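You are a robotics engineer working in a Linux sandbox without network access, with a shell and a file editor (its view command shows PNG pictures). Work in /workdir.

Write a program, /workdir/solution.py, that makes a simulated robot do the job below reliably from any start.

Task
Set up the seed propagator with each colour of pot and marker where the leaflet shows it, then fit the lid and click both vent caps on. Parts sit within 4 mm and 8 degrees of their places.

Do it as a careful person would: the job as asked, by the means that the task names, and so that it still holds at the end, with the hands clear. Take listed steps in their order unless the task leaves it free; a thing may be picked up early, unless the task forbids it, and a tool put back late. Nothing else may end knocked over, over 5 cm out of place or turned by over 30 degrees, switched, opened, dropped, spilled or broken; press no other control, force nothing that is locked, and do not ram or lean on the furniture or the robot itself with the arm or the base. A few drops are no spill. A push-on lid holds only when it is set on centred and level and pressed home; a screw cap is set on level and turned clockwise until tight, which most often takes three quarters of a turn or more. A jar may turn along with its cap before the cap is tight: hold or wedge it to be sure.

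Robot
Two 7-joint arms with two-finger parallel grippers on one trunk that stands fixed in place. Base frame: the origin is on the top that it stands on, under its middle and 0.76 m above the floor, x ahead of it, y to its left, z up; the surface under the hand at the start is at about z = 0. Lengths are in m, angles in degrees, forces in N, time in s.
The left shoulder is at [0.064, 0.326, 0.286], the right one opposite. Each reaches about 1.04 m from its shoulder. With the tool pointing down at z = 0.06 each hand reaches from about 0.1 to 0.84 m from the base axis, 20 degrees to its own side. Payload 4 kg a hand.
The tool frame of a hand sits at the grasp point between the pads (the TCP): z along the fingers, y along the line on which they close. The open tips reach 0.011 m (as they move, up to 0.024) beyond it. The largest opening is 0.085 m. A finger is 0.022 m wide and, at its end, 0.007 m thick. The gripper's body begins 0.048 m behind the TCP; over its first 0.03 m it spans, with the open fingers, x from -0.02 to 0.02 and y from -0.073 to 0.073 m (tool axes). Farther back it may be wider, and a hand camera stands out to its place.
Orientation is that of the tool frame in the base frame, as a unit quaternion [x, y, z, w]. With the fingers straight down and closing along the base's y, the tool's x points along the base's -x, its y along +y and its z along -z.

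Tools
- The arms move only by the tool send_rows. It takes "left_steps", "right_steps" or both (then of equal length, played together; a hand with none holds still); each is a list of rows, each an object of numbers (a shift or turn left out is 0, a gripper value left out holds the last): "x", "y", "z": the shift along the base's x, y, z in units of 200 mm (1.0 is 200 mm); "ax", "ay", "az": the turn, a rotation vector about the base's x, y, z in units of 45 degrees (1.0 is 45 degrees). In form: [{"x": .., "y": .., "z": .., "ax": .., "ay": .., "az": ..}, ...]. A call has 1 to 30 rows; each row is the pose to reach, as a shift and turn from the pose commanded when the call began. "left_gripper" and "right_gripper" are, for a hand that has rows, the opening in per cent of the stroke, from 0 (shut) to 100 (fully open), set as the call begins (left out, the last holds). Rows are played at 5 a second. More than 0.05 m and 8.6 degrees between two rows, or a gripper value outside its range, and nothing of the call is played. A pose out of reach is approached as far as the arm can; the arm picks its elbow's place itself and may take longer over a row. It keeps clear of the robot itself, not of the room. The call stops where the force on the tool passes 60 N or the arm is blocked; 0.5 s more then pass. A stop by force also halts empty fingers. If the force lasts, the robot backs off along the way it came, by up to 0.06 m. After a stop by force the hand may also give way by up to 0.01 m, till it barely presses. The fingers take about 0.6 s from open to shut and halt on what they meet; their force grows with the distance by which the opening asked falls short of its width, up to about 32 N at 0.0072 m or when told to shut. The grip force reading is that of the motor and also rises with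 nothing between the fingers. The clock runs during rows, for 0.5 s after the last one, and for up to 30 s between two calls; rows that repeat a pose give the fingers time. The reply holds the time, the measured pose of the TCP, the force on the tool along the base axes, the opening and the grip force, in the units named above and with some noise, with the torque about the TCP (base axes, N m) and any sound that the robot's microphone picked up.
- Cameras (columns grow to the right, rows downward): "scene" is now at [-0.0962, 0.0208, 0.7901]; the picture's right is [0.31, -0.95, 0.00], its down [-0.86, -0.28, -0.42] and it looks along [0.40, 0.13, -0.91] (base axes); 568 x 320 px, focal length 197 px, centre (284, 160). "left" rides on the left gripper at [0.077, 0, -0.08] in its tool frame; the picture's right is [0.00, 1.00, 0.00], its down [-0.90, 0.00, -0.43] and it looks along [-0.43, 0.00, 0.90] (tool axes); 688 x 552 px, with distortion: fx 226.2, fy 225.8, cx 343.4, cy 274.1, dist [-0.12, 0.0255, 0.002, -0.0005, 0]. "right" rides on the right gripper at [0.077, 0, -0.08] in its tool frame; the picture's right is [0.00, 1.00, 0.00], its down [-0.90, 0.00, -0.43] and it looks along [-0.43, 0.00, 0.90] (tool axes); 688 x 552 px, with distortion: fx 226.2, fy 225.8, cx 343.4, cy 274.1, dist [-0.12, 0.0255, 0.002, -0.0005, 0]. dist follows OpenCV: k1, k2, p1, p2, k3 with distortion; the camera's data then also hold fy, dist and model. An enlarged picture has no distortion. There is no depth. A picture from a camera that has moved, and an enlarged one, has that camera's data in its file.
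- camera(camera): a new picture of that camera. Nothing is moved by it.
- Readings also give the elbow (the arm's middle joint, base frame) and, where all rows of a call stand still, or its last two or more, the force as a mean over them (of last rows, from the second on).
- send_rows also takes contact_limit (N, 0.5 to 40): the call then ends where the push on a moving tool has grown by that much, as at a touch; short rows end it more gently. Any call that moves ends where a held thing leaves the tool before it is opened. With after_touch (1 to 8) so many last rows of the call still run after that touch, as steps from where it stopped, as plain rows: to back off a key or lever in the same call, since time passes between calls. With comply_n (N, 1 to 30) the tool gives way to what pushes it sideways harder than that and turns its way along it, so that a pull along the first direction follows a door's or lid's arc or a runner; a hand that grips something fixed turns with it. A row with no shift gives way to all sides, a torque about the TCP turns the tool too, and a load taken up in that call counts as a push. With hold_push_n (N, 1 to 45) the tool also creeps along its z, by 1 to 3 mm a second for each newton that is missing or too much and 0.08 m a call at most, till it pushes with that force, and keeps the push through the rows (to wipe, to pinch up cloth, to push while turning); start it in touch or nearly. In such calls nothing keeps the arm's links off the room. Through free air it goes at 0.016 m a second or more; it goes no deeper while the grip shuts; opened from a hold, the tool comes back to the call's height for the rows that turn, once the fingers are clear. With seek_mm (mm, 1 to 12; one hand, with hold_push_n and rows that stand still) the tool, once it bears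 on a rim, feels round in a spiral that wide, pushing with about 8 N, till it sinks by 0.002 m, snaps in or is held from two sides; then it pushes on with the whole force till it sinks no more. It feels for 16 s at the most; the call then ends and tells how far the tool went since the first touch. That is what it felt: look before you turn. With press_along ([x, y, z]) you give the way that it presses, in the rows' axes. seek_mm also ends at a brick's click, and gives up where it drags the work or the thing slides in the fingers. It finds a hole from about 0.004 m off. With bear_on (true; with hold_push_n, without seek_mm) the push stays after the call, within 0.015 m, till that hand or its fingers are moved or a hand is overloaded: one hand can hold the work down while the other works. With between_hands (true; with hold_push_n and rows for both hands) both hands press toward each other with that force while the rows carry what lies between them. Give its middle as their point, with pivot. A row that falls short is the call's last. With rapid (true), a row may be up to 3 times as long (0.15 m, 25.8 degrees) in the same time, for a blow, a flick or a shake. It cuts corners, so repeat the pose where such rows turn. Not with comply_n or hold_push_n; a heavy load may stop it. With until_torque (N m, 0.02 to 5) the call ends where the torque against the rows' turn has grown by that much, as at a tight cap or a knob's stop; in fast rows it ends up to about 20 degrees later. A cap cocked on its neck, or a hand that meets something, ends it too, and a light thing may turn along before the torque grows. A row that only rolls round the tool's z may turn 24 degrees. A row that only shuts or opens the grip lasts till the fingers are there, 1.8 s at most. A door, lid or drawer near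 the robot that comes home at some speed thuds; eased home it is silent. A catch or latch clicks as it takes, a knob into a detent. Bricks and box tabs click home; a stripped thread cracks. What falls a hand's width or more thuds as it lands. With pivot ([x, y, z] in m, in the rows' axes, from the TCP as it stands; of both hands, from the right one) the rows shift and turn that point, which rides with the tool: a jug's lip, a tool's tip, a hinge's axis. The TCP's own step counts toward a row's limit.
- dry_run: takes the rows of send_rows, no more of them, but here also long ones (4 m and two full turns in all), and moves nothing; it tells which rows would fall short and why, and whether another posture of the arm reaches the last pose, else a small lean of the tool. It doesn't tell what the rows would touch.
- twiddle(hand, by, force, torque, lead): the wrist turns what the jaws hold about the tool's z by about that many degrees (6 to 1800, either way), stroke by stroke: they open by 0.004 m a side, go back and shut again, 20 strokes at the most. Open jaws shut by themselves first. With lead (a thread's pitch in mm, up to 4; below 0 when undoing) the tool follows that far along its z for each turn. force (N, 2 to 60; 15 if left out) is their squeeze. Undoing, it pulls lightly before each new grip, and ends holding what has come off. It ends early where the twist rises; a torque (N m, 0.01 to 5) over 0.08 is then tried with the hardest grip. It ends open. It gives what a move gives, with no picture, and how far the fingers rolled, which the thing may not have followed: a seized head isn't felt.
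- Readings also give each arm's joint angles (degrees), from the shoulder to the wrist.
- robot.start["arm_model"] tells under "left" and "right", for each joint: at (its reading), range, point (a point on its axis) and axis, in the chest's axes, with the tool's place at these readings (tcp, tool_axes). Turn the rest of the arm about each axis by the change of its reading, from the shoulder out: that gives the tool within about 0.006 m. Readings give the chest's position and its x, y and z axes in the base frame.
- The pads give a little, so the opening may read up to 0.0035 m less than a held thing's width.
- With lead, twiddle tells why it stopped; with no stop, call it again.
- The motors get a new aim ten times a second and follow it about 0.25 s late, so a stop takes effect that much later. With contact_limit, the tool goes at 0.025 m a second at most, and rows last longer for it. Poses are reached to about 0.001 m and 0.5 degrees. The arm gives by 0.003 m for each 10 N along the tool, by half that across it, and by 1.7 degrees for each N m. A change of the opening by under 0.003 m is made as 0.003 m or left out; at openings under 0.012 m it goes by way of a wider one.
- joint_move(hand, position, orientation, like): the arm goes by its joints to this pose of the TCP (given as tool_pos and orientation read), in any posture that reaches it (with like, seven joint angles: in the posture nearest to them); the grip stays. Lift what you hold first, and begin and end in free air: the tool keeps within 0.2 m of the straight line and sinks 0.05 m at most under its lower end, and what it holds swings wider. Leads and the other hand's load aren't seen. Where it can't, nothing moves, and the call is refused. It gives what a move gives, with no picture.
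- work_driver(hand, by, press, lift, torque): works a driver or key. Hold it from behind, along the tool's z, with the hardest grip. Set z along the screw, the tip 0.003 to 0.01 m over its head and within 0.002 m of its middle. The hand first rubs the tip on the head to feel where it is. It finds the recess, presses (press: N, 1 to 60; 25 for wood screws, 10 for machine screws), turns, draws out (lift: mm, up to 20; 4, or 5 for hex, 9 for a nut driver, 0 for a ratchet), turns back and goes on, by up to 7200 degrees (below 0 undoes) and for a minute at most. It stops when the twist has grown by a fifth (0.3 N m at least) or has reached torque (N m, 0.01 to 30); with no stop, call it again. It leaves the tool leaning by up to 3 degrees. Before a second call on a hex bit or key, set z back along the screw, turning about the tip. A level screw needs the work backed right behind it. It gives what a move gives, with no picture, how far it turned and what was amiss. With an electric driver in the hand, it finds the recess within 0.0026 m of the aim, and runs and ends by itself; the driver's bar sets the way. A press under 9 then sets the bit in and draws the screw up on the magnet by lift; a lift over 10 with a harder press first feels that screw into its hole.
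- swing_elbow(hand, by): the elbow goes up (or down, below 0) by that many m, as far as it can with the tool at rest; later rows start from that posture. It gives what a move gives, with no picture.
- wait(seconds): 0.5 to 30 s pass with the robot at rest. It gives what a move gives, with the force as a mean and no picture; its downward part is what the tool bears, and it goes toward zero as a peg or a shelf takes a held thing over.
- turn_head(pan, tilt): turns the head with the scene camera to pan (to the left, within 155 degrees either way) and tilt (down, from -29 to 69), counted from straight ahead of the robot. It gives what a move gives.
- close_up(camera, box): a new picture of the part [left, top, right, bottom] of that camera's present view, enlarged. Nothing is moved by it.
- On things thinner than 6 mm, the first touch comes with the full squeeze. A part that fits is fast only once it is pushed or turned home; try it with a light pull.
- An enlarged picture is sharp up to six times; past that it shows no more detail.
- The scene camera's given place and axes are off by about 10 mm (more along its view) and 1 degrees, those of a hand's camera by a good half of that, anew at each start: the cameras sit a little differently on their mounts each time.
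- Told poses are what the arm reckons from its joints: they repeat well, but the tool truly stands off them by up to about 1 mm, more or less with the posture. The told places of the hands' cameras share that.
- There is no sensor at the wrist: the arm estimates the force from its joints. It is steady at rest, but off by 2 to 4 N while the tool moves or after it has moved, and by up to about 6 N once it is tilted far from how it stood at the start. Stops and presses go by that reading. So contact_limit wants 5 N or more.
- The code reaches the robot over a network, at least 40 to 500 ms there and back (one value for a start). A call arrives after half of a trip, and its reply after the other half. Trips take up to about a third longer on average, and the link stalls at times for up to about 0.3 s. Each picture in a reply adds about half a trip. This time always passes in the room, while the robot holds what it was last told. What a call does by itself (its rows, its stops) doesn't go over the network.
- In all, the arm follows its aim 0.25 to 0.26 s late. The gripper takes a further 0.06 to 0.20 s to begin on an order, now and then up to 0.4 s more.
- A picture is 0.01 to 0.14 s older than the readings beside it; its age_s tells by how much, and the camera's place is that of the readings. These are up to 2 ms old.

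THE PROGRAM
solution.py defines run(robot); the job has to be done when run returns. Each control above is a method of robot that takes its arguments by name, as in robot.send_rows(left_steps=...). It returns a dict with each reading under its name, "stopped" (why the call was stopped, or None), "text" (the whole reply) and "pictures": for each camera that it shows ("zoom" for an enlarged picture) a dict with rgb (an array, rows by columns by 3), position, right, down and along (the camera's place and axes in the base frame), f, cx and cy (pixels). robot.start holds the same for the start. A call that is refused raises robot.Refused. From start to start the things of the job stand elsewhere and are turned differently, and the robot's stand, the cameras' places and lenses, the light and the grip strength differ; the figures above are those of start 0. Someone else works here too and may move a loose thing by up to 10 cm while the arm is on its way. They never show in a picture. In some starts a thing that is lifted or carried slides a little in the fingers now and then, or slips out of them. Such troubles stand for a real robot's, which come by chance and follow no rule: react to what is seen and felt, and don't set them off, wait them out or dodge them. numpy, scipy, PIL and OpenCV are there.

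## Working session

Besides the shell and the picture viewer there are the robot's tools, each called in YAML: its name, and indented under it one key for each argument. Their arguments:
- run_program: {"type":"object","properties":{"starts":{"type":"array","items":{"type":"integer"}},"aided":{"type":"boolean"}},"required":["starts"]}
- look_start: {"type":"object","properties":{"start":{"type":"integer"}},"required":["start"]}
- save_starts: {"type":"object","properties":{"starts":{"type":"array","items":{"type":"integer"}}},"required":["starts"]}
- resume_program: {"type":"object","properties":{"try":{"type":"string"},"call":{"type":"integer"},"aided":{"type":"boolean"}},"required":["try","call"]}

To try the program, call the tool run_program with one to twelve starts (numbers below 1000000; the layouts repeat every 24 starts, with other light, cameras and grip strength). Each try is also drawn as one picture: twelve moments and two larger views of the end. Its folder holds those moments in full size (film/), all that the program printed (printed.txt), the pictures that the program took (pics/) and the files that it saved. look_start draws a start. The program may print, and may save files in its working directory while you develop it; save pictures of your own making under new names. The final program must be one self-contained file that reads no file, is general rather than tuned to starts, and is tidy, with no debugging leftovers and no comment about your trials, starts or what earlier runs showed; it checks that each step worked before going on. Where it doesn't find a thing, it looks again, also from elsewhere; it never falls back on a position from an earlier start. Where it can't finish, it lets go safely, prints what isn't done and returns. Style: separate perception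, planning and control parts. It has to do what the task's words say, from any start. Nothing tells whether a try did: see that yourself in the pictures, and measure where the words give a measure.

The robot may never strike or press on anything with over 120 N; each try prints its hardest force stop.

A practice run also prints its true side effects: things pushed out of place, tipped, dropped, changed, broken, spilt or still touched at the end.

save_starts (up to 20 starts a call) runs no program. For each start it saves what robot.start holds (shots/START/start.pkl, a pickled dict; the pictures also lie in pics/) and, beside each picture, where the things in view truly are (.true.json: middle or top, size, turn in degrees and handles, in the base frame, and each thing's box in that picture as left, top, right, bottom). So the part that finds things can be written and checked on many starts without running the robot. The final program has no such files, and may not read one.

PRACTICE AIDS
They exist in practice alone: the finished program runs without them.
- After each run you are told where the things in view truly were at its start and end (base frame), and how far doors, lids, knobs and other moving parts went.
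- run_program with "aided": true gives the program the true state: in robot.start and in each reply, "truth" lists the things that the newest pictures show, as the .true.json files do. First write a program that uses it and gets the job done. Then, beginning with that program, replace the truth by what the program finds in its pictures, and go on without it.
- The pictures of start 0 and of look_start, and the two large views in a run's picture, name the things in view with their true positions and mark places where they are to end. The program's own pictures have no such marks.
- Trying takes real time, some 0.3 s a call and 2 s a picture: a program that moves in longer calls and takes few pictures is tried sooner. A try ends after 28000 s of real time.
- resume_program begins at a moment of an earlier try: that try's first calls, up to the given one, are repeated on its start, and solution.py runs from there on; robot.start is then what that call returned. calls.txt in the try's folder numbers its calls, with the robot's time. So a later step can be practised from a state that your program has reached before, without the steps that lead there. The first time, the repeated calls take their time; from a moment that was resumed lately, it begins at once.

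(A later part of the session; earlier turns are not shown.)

```bash
cd /workdir; cat src/d_vision.py src/e_search.py
```

```text
# ======================================================================================
# Perception: pictures, and fitting models to them
# ======================================================================================

WOOD = np.array([0.7, 0.553, 0.371])


def ramp(values, zero, one):
    return np.clip((values - zero) / (one - zero), 0, 1)


def band(values, *limits):
    return ramp(values, limits[0], limits[1]) * ramp(values, limits[3], limits[2])


def likeness(colour, hue, sat, value):
    """How much each pixel looks like the named colour, from 0 to 1. Values are shares of the bench's."""
    lit = ramp(value, 0.06, 0.14)
    if colour == "red":
        return band(hue, -30, -20, 13, 19) * ramp(sat, 0.25, 0.4) * lit
    if colour == "orange":
        return band(hue, 15, 19, 28, 32) * ramp(sat + 0.25 * np.clip(value - 0.8, 0, 0.6), 0.62, 0.74) * lit
    if colour == "yellow":
        return band(hue, 32, 37, 58, 68) * ramp(sat + 0.02 * np.clip(hue - 40, -5, 8), 0.58, 0.72) * lit
    if colour == "green":
        return band(hue, 75, 105, 170, 185) * ramp(sat, 0.13, 0.24) * lit
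    if colour == "blue":
        return band(hue, 195, 205, 235, 255) * ramp(sat, 0.18, 0.32) * lit
    if colour == "white":
        return ramp(sat * np.where((hue > 15) & (hue < 70), 1, 1.8), 0.43, 0.27) * ramp(value, 0.43, 0.56)
    if colour == "soil":
        return ramp(sat, 0.36, 0.26) * ramp(value, 0.64, 0.5)
    if colour == "board":
        return band(hue, 19, 24, 29.7, 31.7) * band(sat, 0.2, 0.3, 0.6, 0.68) * lit
    return band(hue, 19, 24, 38, 43) * ramp(sat, 0.25, 0.35) * lit


class Picture:
    """A picture without distortion, with the pose of its camera and what stood in its view."""

    def __init__(self, data, mount=np.eye(4), screens=(), gains=1.0):
        self.screens = list(screens)
        self.told = pose(Rotation.from_matrix(np.array([data["right"], data["down"], data["along"]]).T).as_matrix(),
                         data["position"])
        self.frame = self.told @ mount
        self.focal, self.centre = data["f"], np.array([data["cx"], data["cy"]])
        rgb = np.ascontiguousarray(data["rgb"][:, :, :3])
        self.inside = np.ones(rgb.shape[:2], bool)
        if data.get("dist") is not None:
            rgb = self._straighten(rgb, data)
        self.size = np.array(rgb.shape[1::-1])
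        self.rgb = cv2.GaussianBlur(np.float32(rgb / 255 * gains), (0, 0), 0.7)
        self._likeness = {}

    def _straighten(self, rgb, data):
        lens = np.array([[self.focal, 0, data["cx"]], [0, data.get("fy", self.focal), data["cy"]], [0, 0, 1]])
        border = np.array([56, 40])
        self.centre = self.centre + border
        ideal = np.array([[self.focal, 0, self.centre[0]], [0, self.focal, self.centre[1]], [0, 0, 1]])
        size = tuple(int(n) for n in rgb.shape[1::-1] + 2 * border)
        cols, rows = cv2.initUndistortRectifyMap(lens, np.asarray(data["dist"], float), None, ideal, size, cv2.CV_32FC1)
        self.inside = (cols > 1) & (cols < rgb.shape[1] - 2) & (rows > 1) & (rows < rgb.shape[0] - 2)
        return cv2.remap(rgb, cols, rows, cv2.INTER_CUBIC, borderMode=cv2.BORDER_REPLICATE)

    @property
    def eye(self):
        return self.frame[:3, 3]

    @cached_property
    def _tones(self):
        hue, sat, value = cv2.split(cv2.cvtColor(self.rgb, cv2.COLOR_RGB2HSV))
        hue = (hue + 60) % 360 - 60
        return hue, sat, value / WOOD[0]

    def white_balance(self):
        """Gains for the camera's colours that make the bench's wood look as it does in white light."""
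        spots = np.array([(x, y, 0) for x in np.arange(0.1, 0.64, 0.004) for y in np.arange(-0.55, 0.48, 0.004)])
        rgb = self.sample(self.rgb, self.project(spots[self.shows(spots)][None, :30000]))
        hue, sat, value = cv2.split(cv2.cvtColor(rgb, cv2.COLOR_RGB2HSV))
        wood = (hue > 22) & (hue < 46) & (sat > 0.28) & (sat < 0.66)
        return WOOD / np.median(rgb[wood & (value >= np.median(value[wood]))], axis=0) if wood.sum() > 100 else 1.0

    def colour(self, name, gap=0):
        """The likeness to a colour, with lettering and other gaps of up to twice so many pixels filled."""
        if (name, gap) not in self._likeness:
            self._likeness[name, gap] = (likeness(name, *self._tones).astype(np.float32) if gap == 0 else
                                         cv2.morphologyEx(self.colour(name), cv2.MORPH_CLOSE, np.ones((2 * gap + 1,) * 2)))
        return self._likeness[name, gap]

    def project(self, points):
        local = move(inverse(self.frame), points)
        return self.focal * local[..., :2] / np.maximum(local[..., 2:], 1e-4) + self.centre

    def onto(self, pixels, height):
        """Where the rays through these pixels meet a level plane."""
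        flat = (np.asarray(pixels, float) - self.centre) / self.focal
        rays = np.concatenate([flat, np.ones_like(flat[..., :1])], axis=-1) @ self.frame[:3, :3].T
        return self.eye + rays * ((height - self.eye[2]) / np.minimum(rays[..., 2:], -0.02))

    def shows(self, points, screens=(), border=3):
        """Which of these points are in the picture and not hidden."""
        pixels = self.project(points)
        seen = np.all((pixels > border) & (pixels < self.size - 1 - border), axis=-1)
        seen[seen] = self.inside[pixels[seen, 1].astype(int), pixels[seen, 0].astype(int)]
        for body in self.screens + list(screens):
            if seen.any():
                seen[seen] = ~body.cuts(points[seen], self.eye, shrink=-0.8 * MM)
        return seen

    def sample(self, image, pixels):
        pixels = np.asarray(pixels, np.float32)
        return cv2.remap(image, pixels[..., 0], pixels[..., 1], cv2.INTER_LINEAR, borderMode=cv2.BORDER_REPLICATE)


def cone_outline(cone, eye):
    """Points, directions and inward ways of the two lines along which a round wall turns out of sight."""
    low_radius, low, high_radius, high = cone
    flare = (high_radius - low_radius) / (high - low)
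    cosine = (low_radius + flare * (eye[2] - low)) / max(np.hypot(eye[0], eye[1]), 1e-6)
    if abs(cosine) >= 0.95:
        return
    heights = np.linspace(low + MM, high - MM, max(2, int((high - low) / STEP)))[:, None]
    for sign in (-1, 1):
        angle = np.arctan2(eye[1], eye[0]) + sign * np.arccos(cosine)
        outward = np.array([np.cos(angle), np.sin(angle), 0])
        points = (low_radius + flare * (heights - low)) * outward + heights * Z
        yield points, np.tile(unit(Z + flare * outward), (len(points), 1)), np.tile(-outward, (len(points), 1))


def contour(shape, frame, picture, screens):
    """The edge points that the picture should show.

    Returns the points, their directions, the way to their coloured or brighter side, and whether each is an
    outline (the thing against something else) rather than a crease (one of its faces against a darker one).
    """
    edges, eye = shape.edges, move(inverse(frame), picture.eye)
    distance = np.linalg.norm(eye - edges["point"], axis=1)
    facing = dots(edges["normal"], unit(eye - edges["point"])[:, None])
    bright = edges["tone"] * (0.55 + 0.45 * np.clip(1.2 * edges["normal"] @ frame[2, :3], -0.5, 1))
    breadth = edges["width"] * facing * picture.focal / distance[:, None]
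    crease = (breadth.min(axis=1) > 2) & (bright.min(axis=1) < 0.8 * bright.max(axis=1))
    outline = edges["convex"] & (facing.min(axis=1) < 0) & (facing.max(axis=1) > 0)
    side = np.where(crease, bright.argmax(axis=1), facing.argmax(axis=1))
    keep = crease | outline
    parts = [(edges["point"][keep], edges["along"][keep], edges["inward"][keep, side[keep]],
              outline[keep], edges["bare"][keep])]
    for cone in shape.cones:
        for points, along, inward in cone_outline(cone, eye):
            parts.append((points, along, inward, np.ones(len(points), bool), np.zeros(len(points), bool)))
    points, along, inward, outline, bare = (np.concatenate(column) for column in zip(*parts))
    own = Body("own", np.eye(4), shape.solids)
    keep = ~own.cuts(points, eye, shrink=0.3 * MM)
    keep &= ~outline | bare | ~own.cuts(points, points + 0.2 * unit(points - eye), shrink=0.3 * MM)
    keep[keep] = picture.shows(move(frame, points[keep]), screens)
    return points[keep], along[keep], inward[keep], outline[keep]


def match(outlined, colour, frame, picture, reach):
    """Looks across each edge point for the picture's edge, as far as reach.

    Returns for each point how its pixel moves with a twist of the thing and with a swelling of its outline,
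    how far off the edge was found (pixels), how sharp it is and how well its sides' colours suit (both 0 to 1),
    and the size of a pixel at the thing.
    """
    points, along, inward, outline = outlined
    pixels = picture.project(move(frame, points))
    ahead = unit(picture.project(move(frame, points + 1e-4 * along)) - pixels)
    across = np.c_[ahead[:, 1], -ahead[:, 0]]
    across *= np.where(dots(across, picture.project(move(frame, points + 1e-4 * inward)) - pixels) > 0, -1, 1)[:, None]
    to_camera = inverse(picture.frame) @ frame
    local = move(to_camera, points)
    pixel = np.median(np.abs(local[:, 2])) / picture.focal
    span = np.clip(reach / pixel, 2.0, 45.0)
    steps = np.arange(-int(span) - 4, int(span) + 5)
    lines = pixels[:, None] + steps[:, None] * across[:, None]
    rgb = np.mean([picture.sample(picture.rgb, lines + side * ahead[:, None]) for side in (-1, 0, 1)], axis=0)
    own = picture.sample(picture.colour(colour, int(min(1.6 * MM / pixel + 0.3, 20))), lines)
    change = (rgb[:, 3:-1] - rgb[:, 1:-3]) / (rgb[:, 2:-2].mean(axis=2, keepdims=True) + 0.1)
    darkening = np.maximum(-change.mean(axis=2), 0.5 * change.mean(axis=2) * (reach < MM))
    slope = np.where(outline[:, None], np.linalg.norm(change, axis=2) / 1.7, darkening)
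    before = np.maximum(own[:, :-4], own[:, 1:-3])
    tint = np.where(outline[:, None], np.clip(1.5 * (before - own[:, 4:]), 0, 1), before)[:, 1:-1]
    peak = (slope[:, 1:-1] >= slope[:, :-2]) & (slope[:, 1:-1] > slope[:, 2:])
    sharp = np.tanh(slope / 0.08)[:, 1:-1] * peak
    steps = steps[3:-3]
    best = np.argmax(sharp * (0.1 + tint) * (0.3 + slope[:, 1:-1]) * np.exp(-(steps / span) ** 2), axis=1)
    rows = np.arange(len(best))
    left, top, right = (slope[rows, best + index] for index in range(3))
    offset = steps[best] + np.clip(0.5 * (left - right) / np.minimum(left - 2 * top + right, -1e-6), -0.5, 0.5)
    pull = np.c_[across, -dots(across, local[:, :2]) / local[:, 2]] * picture.focal / local[:, 2:] @ to_camera[:3, :3]
    return np.c_[pull, np.cross(points, pull), outline], offset, sharp[rows, best], tint[rows, best], np.full(len(rows), pixel)


class Fit:
    """A thing's pose as found in pictures.

    Of the count of edge points that should show, quality is the share seen where they belong, and tint
    is the share seen there in the thing's colour.
    """

    def __init__(self, frame, quality=0.0, tint=0.0, count=0, information=None):
        self.frame, self.quality, self.tint, self.count = frame, quality, tint, count
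        self.information = np.zeros((6, 6)) if information is None else information
        self.good = quality > 0.72 and tint > 0.3 and count > 25


LOOSE = stiffness(0.03, 0.6)


def fit(shape, colour, frame, pictures, screens=(), prior=LOOSE, reach=6 * MM):
    """Moves a model from the given pose until its edges lie on those of the pictures.

    prior tells how firmly it is held to that pose. Blur may swell or shrink all outlines alike; that is
    a seventh unknown.
    """
    expected = frame
    prior = np.pad(prior, (0, 1)) + np.diag([0] * 6 + [1 / 0.4 ** 2])
    reaches = [reach * 0.6 ** index for index in range(8) if reach * 0.6 ** index > 0.9 * MM] + [0.8 * MM] * 2
    for index, reach in enumerate(reaches):
        if index % 2 == 0:
            outlines = [(picture, contour(shape, frame, picture, screens)) for picture in pictures]
        found = [match(outlined, colour, frame, picture, reach) for picture, outlined in outlines if len(outlined[0]) > 5]
        if not found:
            return Fit(frame)
        pull, offset, sharp, tint, pixel = (np.concatenate(column) for column in zip(*found))
        trust = sharp * (0.3 + 0.7 * tint) * np.concatenate([np.full(len(part[1]), min(1.0, 60 / len(part[1]))) for part in found])
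        spread = np.maximum(0.4 * reach / pixel, 0.7)
        drift, change = np.r_[to_twist(inverse(expected) @ frame), 0], np.zeros(7)
        for _ in range(4):
            weight = trust / (1 + ((offset - pull @ change) / spread) ** 2) ** 2 / spread ** 2
            information = pull.T @ (weight[:, None] * pull)
            change = np.linalg.solve(information + prior, pull.T @ (weight * offset) - prior @ drift)
        frame = frame @ from_twist(change[:6])
    seen = (sharp * (0.6 + 0.4 * tint) > 0.3) & (np.abs(offset - pull @ change) < np.maximum(0.45 * MM / pixel, 1.0))
    worth = 0.4 + 0.6 * pull[:, 6]
    return Fit(frame, np.average(seen, weights=worth), np.average(seen * tint, weights=worth), len(seen), information[:6, :6])


class Plan:
    """A picture laid flat on a level plane above the bench, in square cells."""

    def __init__(self, picture, height, cell):
        self.picture, self.height, self.cell = picture, height, cell
        self.corner = np.array([-0.2, -0.95])
        xs, ys = np.meshgrid(np.arange(self.corner[0], 0.8, cell), np.arange(self.corner[1], 0.85, cell))
        self.points = np.dstack([xs, ys, np.full_like(xs, height)])
        self.pixels = picture.project(self.points)

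    def colour(self, name):
        return self.picture.sample(self.picture.colour(name), self.pixels)

    def seen(self, screens, explained=()):
        """1 where the plane is in view and the line of sight goes on to the top past all explained things, else 0."""
        stride, eye = max(int(round(6 * MM / self.cell)), 1), self.picture.eye
        coarse = self.points[stride // 2::stride, stride // 2::stride]
        points = coarse.reshape(-1, 3)
        ground = eye + (points - eye) * eye[2] / (eye[2] - self.height)
        seen = self.picture.shows(points, screens) & (ground[:, 0] < BENCH_DEPTH)
        for body in explained:
            seen[seen] = ~body.cuts(ground[seen], eye, shrink=-3 * MM)
        seen = seen.reshape(coarse.shape[:2]).astype(np.float32)
        return cv2.resize(seen, self.points.shape[1::-1], interpolation=cv2.INTER_NEAREST)

    def cells(self, points):
        """Where the lines of sight through these points meet the plane, in cells."""
        eye = self.picture.eye
        scale = (eye[2] - self.height) / np.maximum(eye[2] - points[:, 2:], 0.05)
        return (eye[:2] + (points[:, :2] - eye[:2]) * scale - self.corner) / self.cell

    def stencil(self, shape, frame):
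        """Masks of a thing's colour, of what lies round it and of its soil, and the cell of their first corner."""
        outlines = [self.cells(move(frame, solid.corners())) for solid in shape.solids]
        rim = int(np.clip(shape.reach / 6, 6 * MM, 14 * MM) / self.cell) + 1
        first = np.floor(np.concatenate(outlines).min(axis=0)).astype(int) - rim
        size = np.ceil(np.concatenate(outlines).max(axis=0)).astype(int) + rim + 1 - first
        inside, soil = np.zeros((2, size[1], size[0]), np.uint8)
        layers = [(inside, outline) for outline in outlines]
        if shape.soil is not None and move(inverse(frame), self.picture.eye)[2] > 2 * shape.soil[1]:
            layers.append((soil, self.cells(move(frame, shape.soil[0] * compass(16) + (shape.soil[1] + 4 * MM) * Z))))
        for mask, outline in layers:
            cv2.fillConvexPoly(mask, cv2.convexHull(np.round(16 * (outline - first)).astype(np.int32)), 1, shift=4)
        around = cv2.dilate(inside, cv2.getStructuringElement(cv2.MORPH_ELLIPSE, (2 * rim + 1,) * 2))
        inside &= 1 - soil
        around &= 1 - cv2.dilate(inside, np.ones((3, 3), np.uint8))
        return np.array([inside, around, soil], np.float32), first


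def stencil_scores(stencil, first, layers, slack):
    """How well a stencil suits the layers (colour, soil, seen) at each shift of up to slack cells."""
    size = np.array(stencil.shape[:0:-1]) + 2 * slack
    colour, soil, seen = (cv2.getRectSubPix(layer, size.tolist(), (first - slack + (size - 1) / 2).tolist()) for layer in layers)

    def mean(layer, mask):
        area = cv2.matchTemplate(seen, mask, cv2.TM_CCORR) + 0.01
        return cv2.matchTemplate(layer, mask, cv2.TM_CCORR) / area, area / (mask.sum() + 1)

    (inside, inside_seen), (around, around_seen) = mean(colour, stencil[0]), mean(colour, stencil[1])
    scores = (inside - around) * ramp(inside_seen, 0.25, 0.6) * ramp(around_seen, 0.2, 0.5)
    if stencil[2].any():
        scores *= 1 - (1 - mean(soil, stencil[2])[0]) * min(stencil[2].sum() / stencil[0].sum(), 0.6)
    return scores


def search(shape, colour, picture, screens, explained, most=4):
    """Places on the bench where the picture may show a shape, best first, each with its likeliest poses."""
    region = np.array([(-0.04, -0.8), (0.62, 0.72)])
    height = np.median(np.concatenate([move(shape.rests[0], solid.corners())[:, 2] for solid in shape.solids]))
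    plan = Plan(picture, min(height, 0.11) + shape.floor, np.clip(shape.reach / 45, 2 * MM, 6 * MM))
    if picture.eye[2] < plan.height + 0.05:
        return []
    seen = plan.seen(screens, explained)
    layers = (plan.colour(colour) * seen, plan.colour("soil") * seen, seen)
    counts = np.ceil(np.ptp(region, axis=0) / np.clip(1.3 * shape.reach, 0.08, 0.2)).astype(int)
    tile = np.ptp(region, axis=0) / counts
    slack, near = (tile / 2 / plan.cell + 1).astype(int), int((tile.max() + shape.reach) / 2 / plan.cell)
    found = []
    for spot in region[0] + tile * (np.array(list(np.ndindex(*counts))) + 0.5):
        col, row = ((spot - plan.corner) / plan.cell).astype(int)
        if np.linalg.norm(spot - picture.eye[:2]) > 0.5 or layers[0][max(row - near, 0):row + near, max(col - near, 0):col + near].sum() * plan.cell ** 2 < (shape.reach / 6) ** 2:
            continue
        for rest in shape.rests:
            frame = shift(*spot, shape.floor) @ rest
            scores = stencil_scores(*plan.stencil(shape, frame), layers, slack)
            row, col = np.unravel_index(np.argmax(scores), scores.shape)
            found.append((scores[row, col], shift(*((col, row) - slack) * plan.cell) @ frame))
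    found = [frame for score, frame in sorted(found, key=lambda entry: -entry[0]) if score > 0.13]
    places = []
    while found and len(places) < most:
        here = np.linalg.norm(move(np.array(found), shape.middle[None])[:, 0] - move(found[0], shape.middle), axis=1) < 0.7 * shape.reach
        places.append(list(itertools.compress(found, here))[:4])
        found = list(itertools.compress(found, ~here))
    return places


def bench_end(picture, screens):
    """How far to the left the picture shows the wood of the bench's top to go on."""
    plan = Plan(picture, 0.0, 5 * MM)
    seen = plan.seen(screens) * (plan.points[..., 0] > 0)
    wooden = (plan.colour("wood") * seen).sum(axis=1) > np.maximum(0.2 * seen.sum(axis=1), 8)
    ys = plan.points[:, 0, 1]
    outward = np.flatnonzero((ys > 0.5) & (ys < 0.72))
    return ys[outward[np.argmin(np.r_[wooden[outward][:-1], False])]] - 0.01


INKS = {"red": (0.6, 0.2, 0.2), "white": (0.33, 0.33, 0.33), "blue": (0.2, 0.3, 0.5), "yellow": (0.48, 0.38, 0.14)}
PANELS = np.array([(x, 0, z) for x in (-0.105, 0.09) for z in (0.14, 0.24)])
POT_PANEL = (-104, [(-5.2, 65.5), (20.8, 60.5), (-16.8, 42.5), (9.3, 38)], 5.3)
MARKER_PANEL = (-9, [(-11.2, 68), (15.2, 62.8), (-22.5, 46.8), (4, 40.8)], 2)


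def read_panel(picture, page, panel):
    """The colours that one of the leaflet's drawings gives the base's four places, or None if it is unclear.

    A panel is, in mm: its left border on the page, where the four parts are drawn as counted from the middle
    and the foot of the green tray, and how far beside each such spot the arrow leaves the part free.
    """
    left, spots, beside = panel
    xs, zs = np.meshgrid(np.arange(left - 3, left + 100, 0.5), np.arange(130, 250, 0.5))
    rgb = picture.sample(picture.rgb, picture.project(move(page, np.dstack([xs, 0 * xs, zs]) * MM)))
    inks = rgb / np.percentile(rgb, 80, axis=(0, 1))
    inks /= inks.sum(axis=2, keepdims=True) + 1e-6
    green = cv2.morphologyEx(np.uint8(inks[..., 1] - inks[..., ::2].max(axis=2) > 0.025), cv2.MORPH_CLOSE, np.ones((5, 5)))
    count, labels, stats, _ = cv2.connectedComponentsWithStats(green)
    if count < 2:
        return None
    tray = labels == 1 + np.argmax(stats[1:, cv2.CC_STAT_AREA])
    if abs(np.ptp(xs[tray]) - 88) > 7:
        return None
    xs, zs, colours = xs - (xs[tray].min() + xs[tray].max()) / 2, zs - zs[tray].min(), []
    for x, z in spots:
        ink = np.median(inks[(np.abs(np.abs(xs - x) - beside) < 1.5) & (np.abs(zs - z) < 1.5)], axis=0)
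        colours.append(min(INKS, key=lambda name: np.linalg.norm(ink - INKS[name])))
    return colours if len(set(colours)) == len(spots) else None
```

```bash
cd /workdir; cat src/f_eyes.py
```

```text
def evened(shape, frame):
    """The pose of a round thing that leans, turned about its axis until its y is level."""
    across = np.cross(Z, frame[:3, 2])
    if shape.round and np.linalg.norm(across) > 0.2:
        return pose(np.c_[np.cross(unit(across), frame[:3, 2]), unit(across), frame[:3, 2]], frame[:3, 3])
    return frame


def motion(shape, old, new):
    """The least motion that takes a thing from one pose to one that looks like the other."""
    if shape.round:
        return shift(*new[:3, 3]) @ aligning(old[:3, 2], new[:3, 2]) @ shift(*-old[:3, 3])
    return max((new @ spin @ inverse(old) for spin in shape.turns), key=np.trace)


def misfit(shape, frame, goal):
    """How far a thing's middle is from where the goal has it, and by what angle it is turned from it."""
    offset = np.linalg.norm(move(frame, shape.middle) - move(goal, shape.middle))
    return offset, np.linalg.norm(to_twist(motion(shape, frame, goal))[3:])


def within(shape, frame, goal, distance, angle):
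    offset, turned = misfit(shape, frame, goal)
    return offset < distance and turned < angle


def grounded(frame, upward, tilt):
    """The prior for a thing at this pose that slides and turns freely on a level top, but rises and tips only so much."""
    return restrained(frame, shift(*frame[:3, 3]), (0.03, 0.03, upward), (tilt, tilt, 0.6))


def best_of(fits):
    """The first of the fits that leaves no doubt, or else the best."""
    seen = []
    for found in fits:
        if found.good and found.quality > 0.84:
            return found
        seen.append(found)
    return max(seen, key=lambda entry: (entry.good, entry.quality))


class Eyes:
    """Takes pictures with the cameras on the hands, and finds things in them."""

    def __init__(self, machine, bench):
        self.machine, self.bench = machine, bench
        self.lenses = {arm: machine.robot.start["pictures"][arm.side] for arm in machine.arms}
        self.cameras = {arm: inverse(arm.frame) @ Picture(self.lenses[arm]).told for arm in machine.arms}
        self.gains = {arm: Picture(self.lenses[arm]).white_balance() for arm in machine.arms}
        self.mounts = {arm: np.eye(4) for arm in machine.arms}

    def picture(self, arm, data):
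        screens = [body for other in self.machine.arms for body in other.bodies()[:-1 if other is arm else None]]
        return Picture(data, self.mounts[arm], [MAST] + screens, self.gains[arm])

    def wide(self, arm):
        return self.picture(arm, self.machine.call("camera", camera=arm.side)["pictures"][arm.side])

    def close(self, arm, points, margin=0.015):
        """An enlarged picture of the points and so much round them."""
        lens, local = self.lenses[arm], move(inverse(arm.frame @ self.cameras[arm] @ self.mounts[arm]), points)
        flat = np.clip(local[:, :2] / np.maximum(local[:, 2:], 0.01), -1.5, 1.5)
        square = dots(flat, flat)[:, None]
        pixels = lens["f"] * flat * (1 + lens["dist"][0] * square + lens["dist"][1] * square ** 2) + (lens["cx"], lens["cy"])
        size = np.array(lens["rgb"].shape[1::-1])
        spread = np.ptp(pixels, axis=0) + 2 * margin * lens["f"] / np.median(local[:, 2])
        extent = size * np.clip(np.max(spread / size), 1 / 6, 0.8)
        corner = np.clip((pixels.min(axis=0) + pixels.max(axis=0) - extent) / 2, 0, size - extent)
        reply = self.machine.call("close_up", camera=arm.side, box=[int(n) for n in (*corner, *(corner + extent))])
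        return self.picture(arm, reply["pictures"]["zoom"])

    def screens(self, thing):
        """The things that may hide this one."""
        return self.bench.bodies([thing, *self.bench.boards, *(other for other in self.bench.things if other.lost)])

    def fit(self, thing, pictures, frame, prior, reach):
        screens = self.screens(thing)
        if thing.shape is MARKER and thing.carrier not in self.machine.arms and tilt_of(frame) < 20 * DEG:
            screens.append(Body("holder", frame, [HOLDER]))
        return fit(thing.shape, thing.colour, frame, pictures, screens, prior, reach)

    def resting(self, thing, pictures, frame, reach, upward):
        """Fits a thing that rests near this pose, about so far above or below it at most; level, if it seems to be."""
        shape = thing.shape
        found = self.fit(thing, pictures, frame, grounded(frame, upward, (0.3 if shape.reach > 0.1 else 4) * DEG), reach)
        found.frame = evened(shape, found.frame)
        level = squared(found.frame, shape.middle)
        if found.quality > 0.3 and misfit(shape, level, found.frame)[1] < 5 * DEG:
            again = self.fit(thing, pictures, level, grounded(level, upward, 0.1 * DEG), 1.5 * MM)
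            again.frame = squared(again.frame, shape.middle)
            if again.quality > found.quality - 0.1:
                return again
        return found

    def locate(self, thing, pictures, reach=8 * MM):
        """Measures a thing near where it is thought to rest, and tells whether it is there."""
        found = best_of(self.resting(thing, pictures, thing.frame, share * reach, 2 * MM) for share in (1, 0.4, 2))
        thing.lost = not found.good
        if found.good:
            thing.frame = found.frame
        return found.good

    def check(self, thing, arm, reach=8 * MM):
        return self.locate(thing, [self.close(arm, thing.corners)], reach)

    def on_top(self, thing, frame, eye):
        """The pose moved toward the eye until the thing is no longer sunk into what it may have fallen on."""
        bench = self.bench
        under = [other.body() for other in (bench.base, bench.lid, *bench.boards) if not other.lost]
        frames = np.array([shift(*step * unit(eye - frame[:3, 3])) @ frame for step in np.arange(0, 0.15, 0.004)])
        points = move(frames, thing.shape.surface)
        free = np.all([body.distance(points, 0).min(axis=1) > -2 * MM for body in under], axis=0)
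        return frames[np.argmax(free)] if under and thing.shape.reach < 0.1 else frame

    def candidates(self, thing, picture):
        """For each place where a wide picture may show a lost thing, some poses, the likeliest first."""
        bench, shape = self.bench, thing.shape
        known = [other for other in bench.things if not other.lost and other not in bench.boards]
        alike = [other.body() for other in known if other.colour == thing.colour or other is bench.leaflet
                 or (other is bench.lid and thing.colour == "white")]
        upward = shape.floor + MM
        for place in search(shape, thing.colour, picture, [other.body() for other in known], alike):
            if shape is BASE:
                place += [frame @ turn(Z, np.pi) for frame in place[:2]]
            if shape.round:
                middle = shift(*move(place[0], shape.middle)[:2], shape.floor)
                place += [middle @ rest for rest in shape.rests if abs(rest[2, 2]) > 0.999]
            place = [self.on_top(thing, frame, picture.eye) for frame in place]
            guesses = [self.resting(thing, [picture], frame, max(shape.reach / 8, 8 * MM), upward) for frame in place]
            guesses.sort(key=lambda guess: -guess.quality)
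            if guesses[0].quality > 0.35 and self.in_sight(thing, picture, guesses[0].frame):
                yield [guess.frame for guess in guesses] + place

    def in_sight(self, thing, picture, frame):
        """Whether enough of a thing at this pose would show to tell it from anything else."""
        points = move(frame, thing.shape.surface)
        edge_on = thing.shape is MARKER and abs(unit(move(inverse(frame), picture.eye) - MARKER.middle)[1]) < 0.2
        return points[:, 2].min() > -0.012 and not edge_on and picture.shows(points, self.screens(thing)).mean() > 0.4

    def spot(self, thing, arm, picture):
        """Searches a wide picture for a lost thing, and makes sure of it in an enlarged one. Tells whether it is found."""
        for frames in self.candidates(thing, picture):
            zoom = self.close(arm, move(frames[0], thing.shape.corners))
            found = best_of(self.resting(thing, [zoom], frame, 8 * MM, thing.shape.floor + MM) for frame in frames)
            if found.good and self.in_sight(thing, zoom, found.frame):
                thing.frame, thing.lost = found.frame, False
                return True
        return False

    def held(self, arm, pictures):
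        """Measures the thing in a hand, which may have slid or swung. Returns its pose in the tool's frame."""
        thing, pinch = arm.load, arm.frame @ arm.hold.pinch
        start = thing.frame
        guesses = [start] + [turned_about(start, turn(pinch[:3, 1], angle * DEG), pinch[:3, 3]) for angle in (9, -9, 20, -20, 35, -35)]
        guesses += [raised(guess, -drop) for drop in (6 * MM, 12 * MM) for guess in guesses[:3]]
        slack = (np.array([3, 1, 3]) * MM, np.array([2, 5, 2]) * DEG)
        best = best_of(self.fit(thing, pictures, guess, restrained(guess, pinch, *slack), 5 * MM) for guess in guesses)
        if not best.good:
            raise Trouble(f"the {thing.name} cannot be made out in the hand")
        return inverse(arm.frame) @ best.frame

    def anchored(self, arm, anchor, thing):
        """A picture of a thing whose camera is put right by a second one, of an anchor whose pose is known."""
        reference, picture = self.close(arm, anchor.corners), self.close(arm, thing.corners)
        found = self.fit(anchor, [reference], anchor.frame, restrained(anchor.frame, shift(*anchor.middle), 2 * MM, 0.2 * DEG), 5 * MM)
        if found.good:
            picture.frame = anchor.frame @ inverse(found.frame) @ picture.frame
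        return picture

    def read_leaflet(self, arm):
        """The colours for the rings and for the slots, each None if it cannot be read."""
        page = self.bench.leaflet.frame
        picture = self.close(arm, move(page, PANELS))
        return [read_panel(picture, page, panel) for panel in (POT_PANEL, MARKER_PANEL)]

    def calibrate(self, arm, pictures):
        """Finds how the camera sits on a hand from its pictures of the base. Tells whether they all agree."""
        base, sights = self.bench.base, []
        for picture in pictures:
            found = self.fit(base, [picture], base.frame, LOOSE, 18 * MM)
            if found.good:
                spread = np.linalg.inv(found.information + LOOSE) + np.linalg.inv(stiffness(0.3 * MM, 0.06 * DEG))
                sights.append((picture.told, inverse(picture.frame) @ found.frame, np.linalg.cholesky(np.linalg.inv(spread)).T))
        if len(sights) < 3:
            return False

        def misses(values):
            return [to_twist(inverse(told @ from_twist(values[6:]) @ seen) @ base.frame @ from_twist(values[:6])) for told, seen, _ in sights]

        def residuals(values):
            frame = base.frame @ from_twist(values[:6])
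            priors = [frame[2:3, 3] / (0.7 * MM), frame[:2, 2] / (0.1 * DEG), values[6:9] / (7 * MM), values[9:] / (0.7 * DEG)]
            return np.concatenate(priors + [sight[2] @ miss for sight, miss in zip(sights, misses(values))])

        values = least_squares(residuals, np.zeros(12), loss="soft_l1", f_scale=2, x_scale=MM).x
        if max(np.linalg.norm(miss[:2]) for miss in misses(values)) > 2 * MM:
            return False
        base.frame, self.mounts[arm] = squared(base.frame @ from_twist(values[:6]), BASE.middle), from_twist(values[6:])
        return True
```

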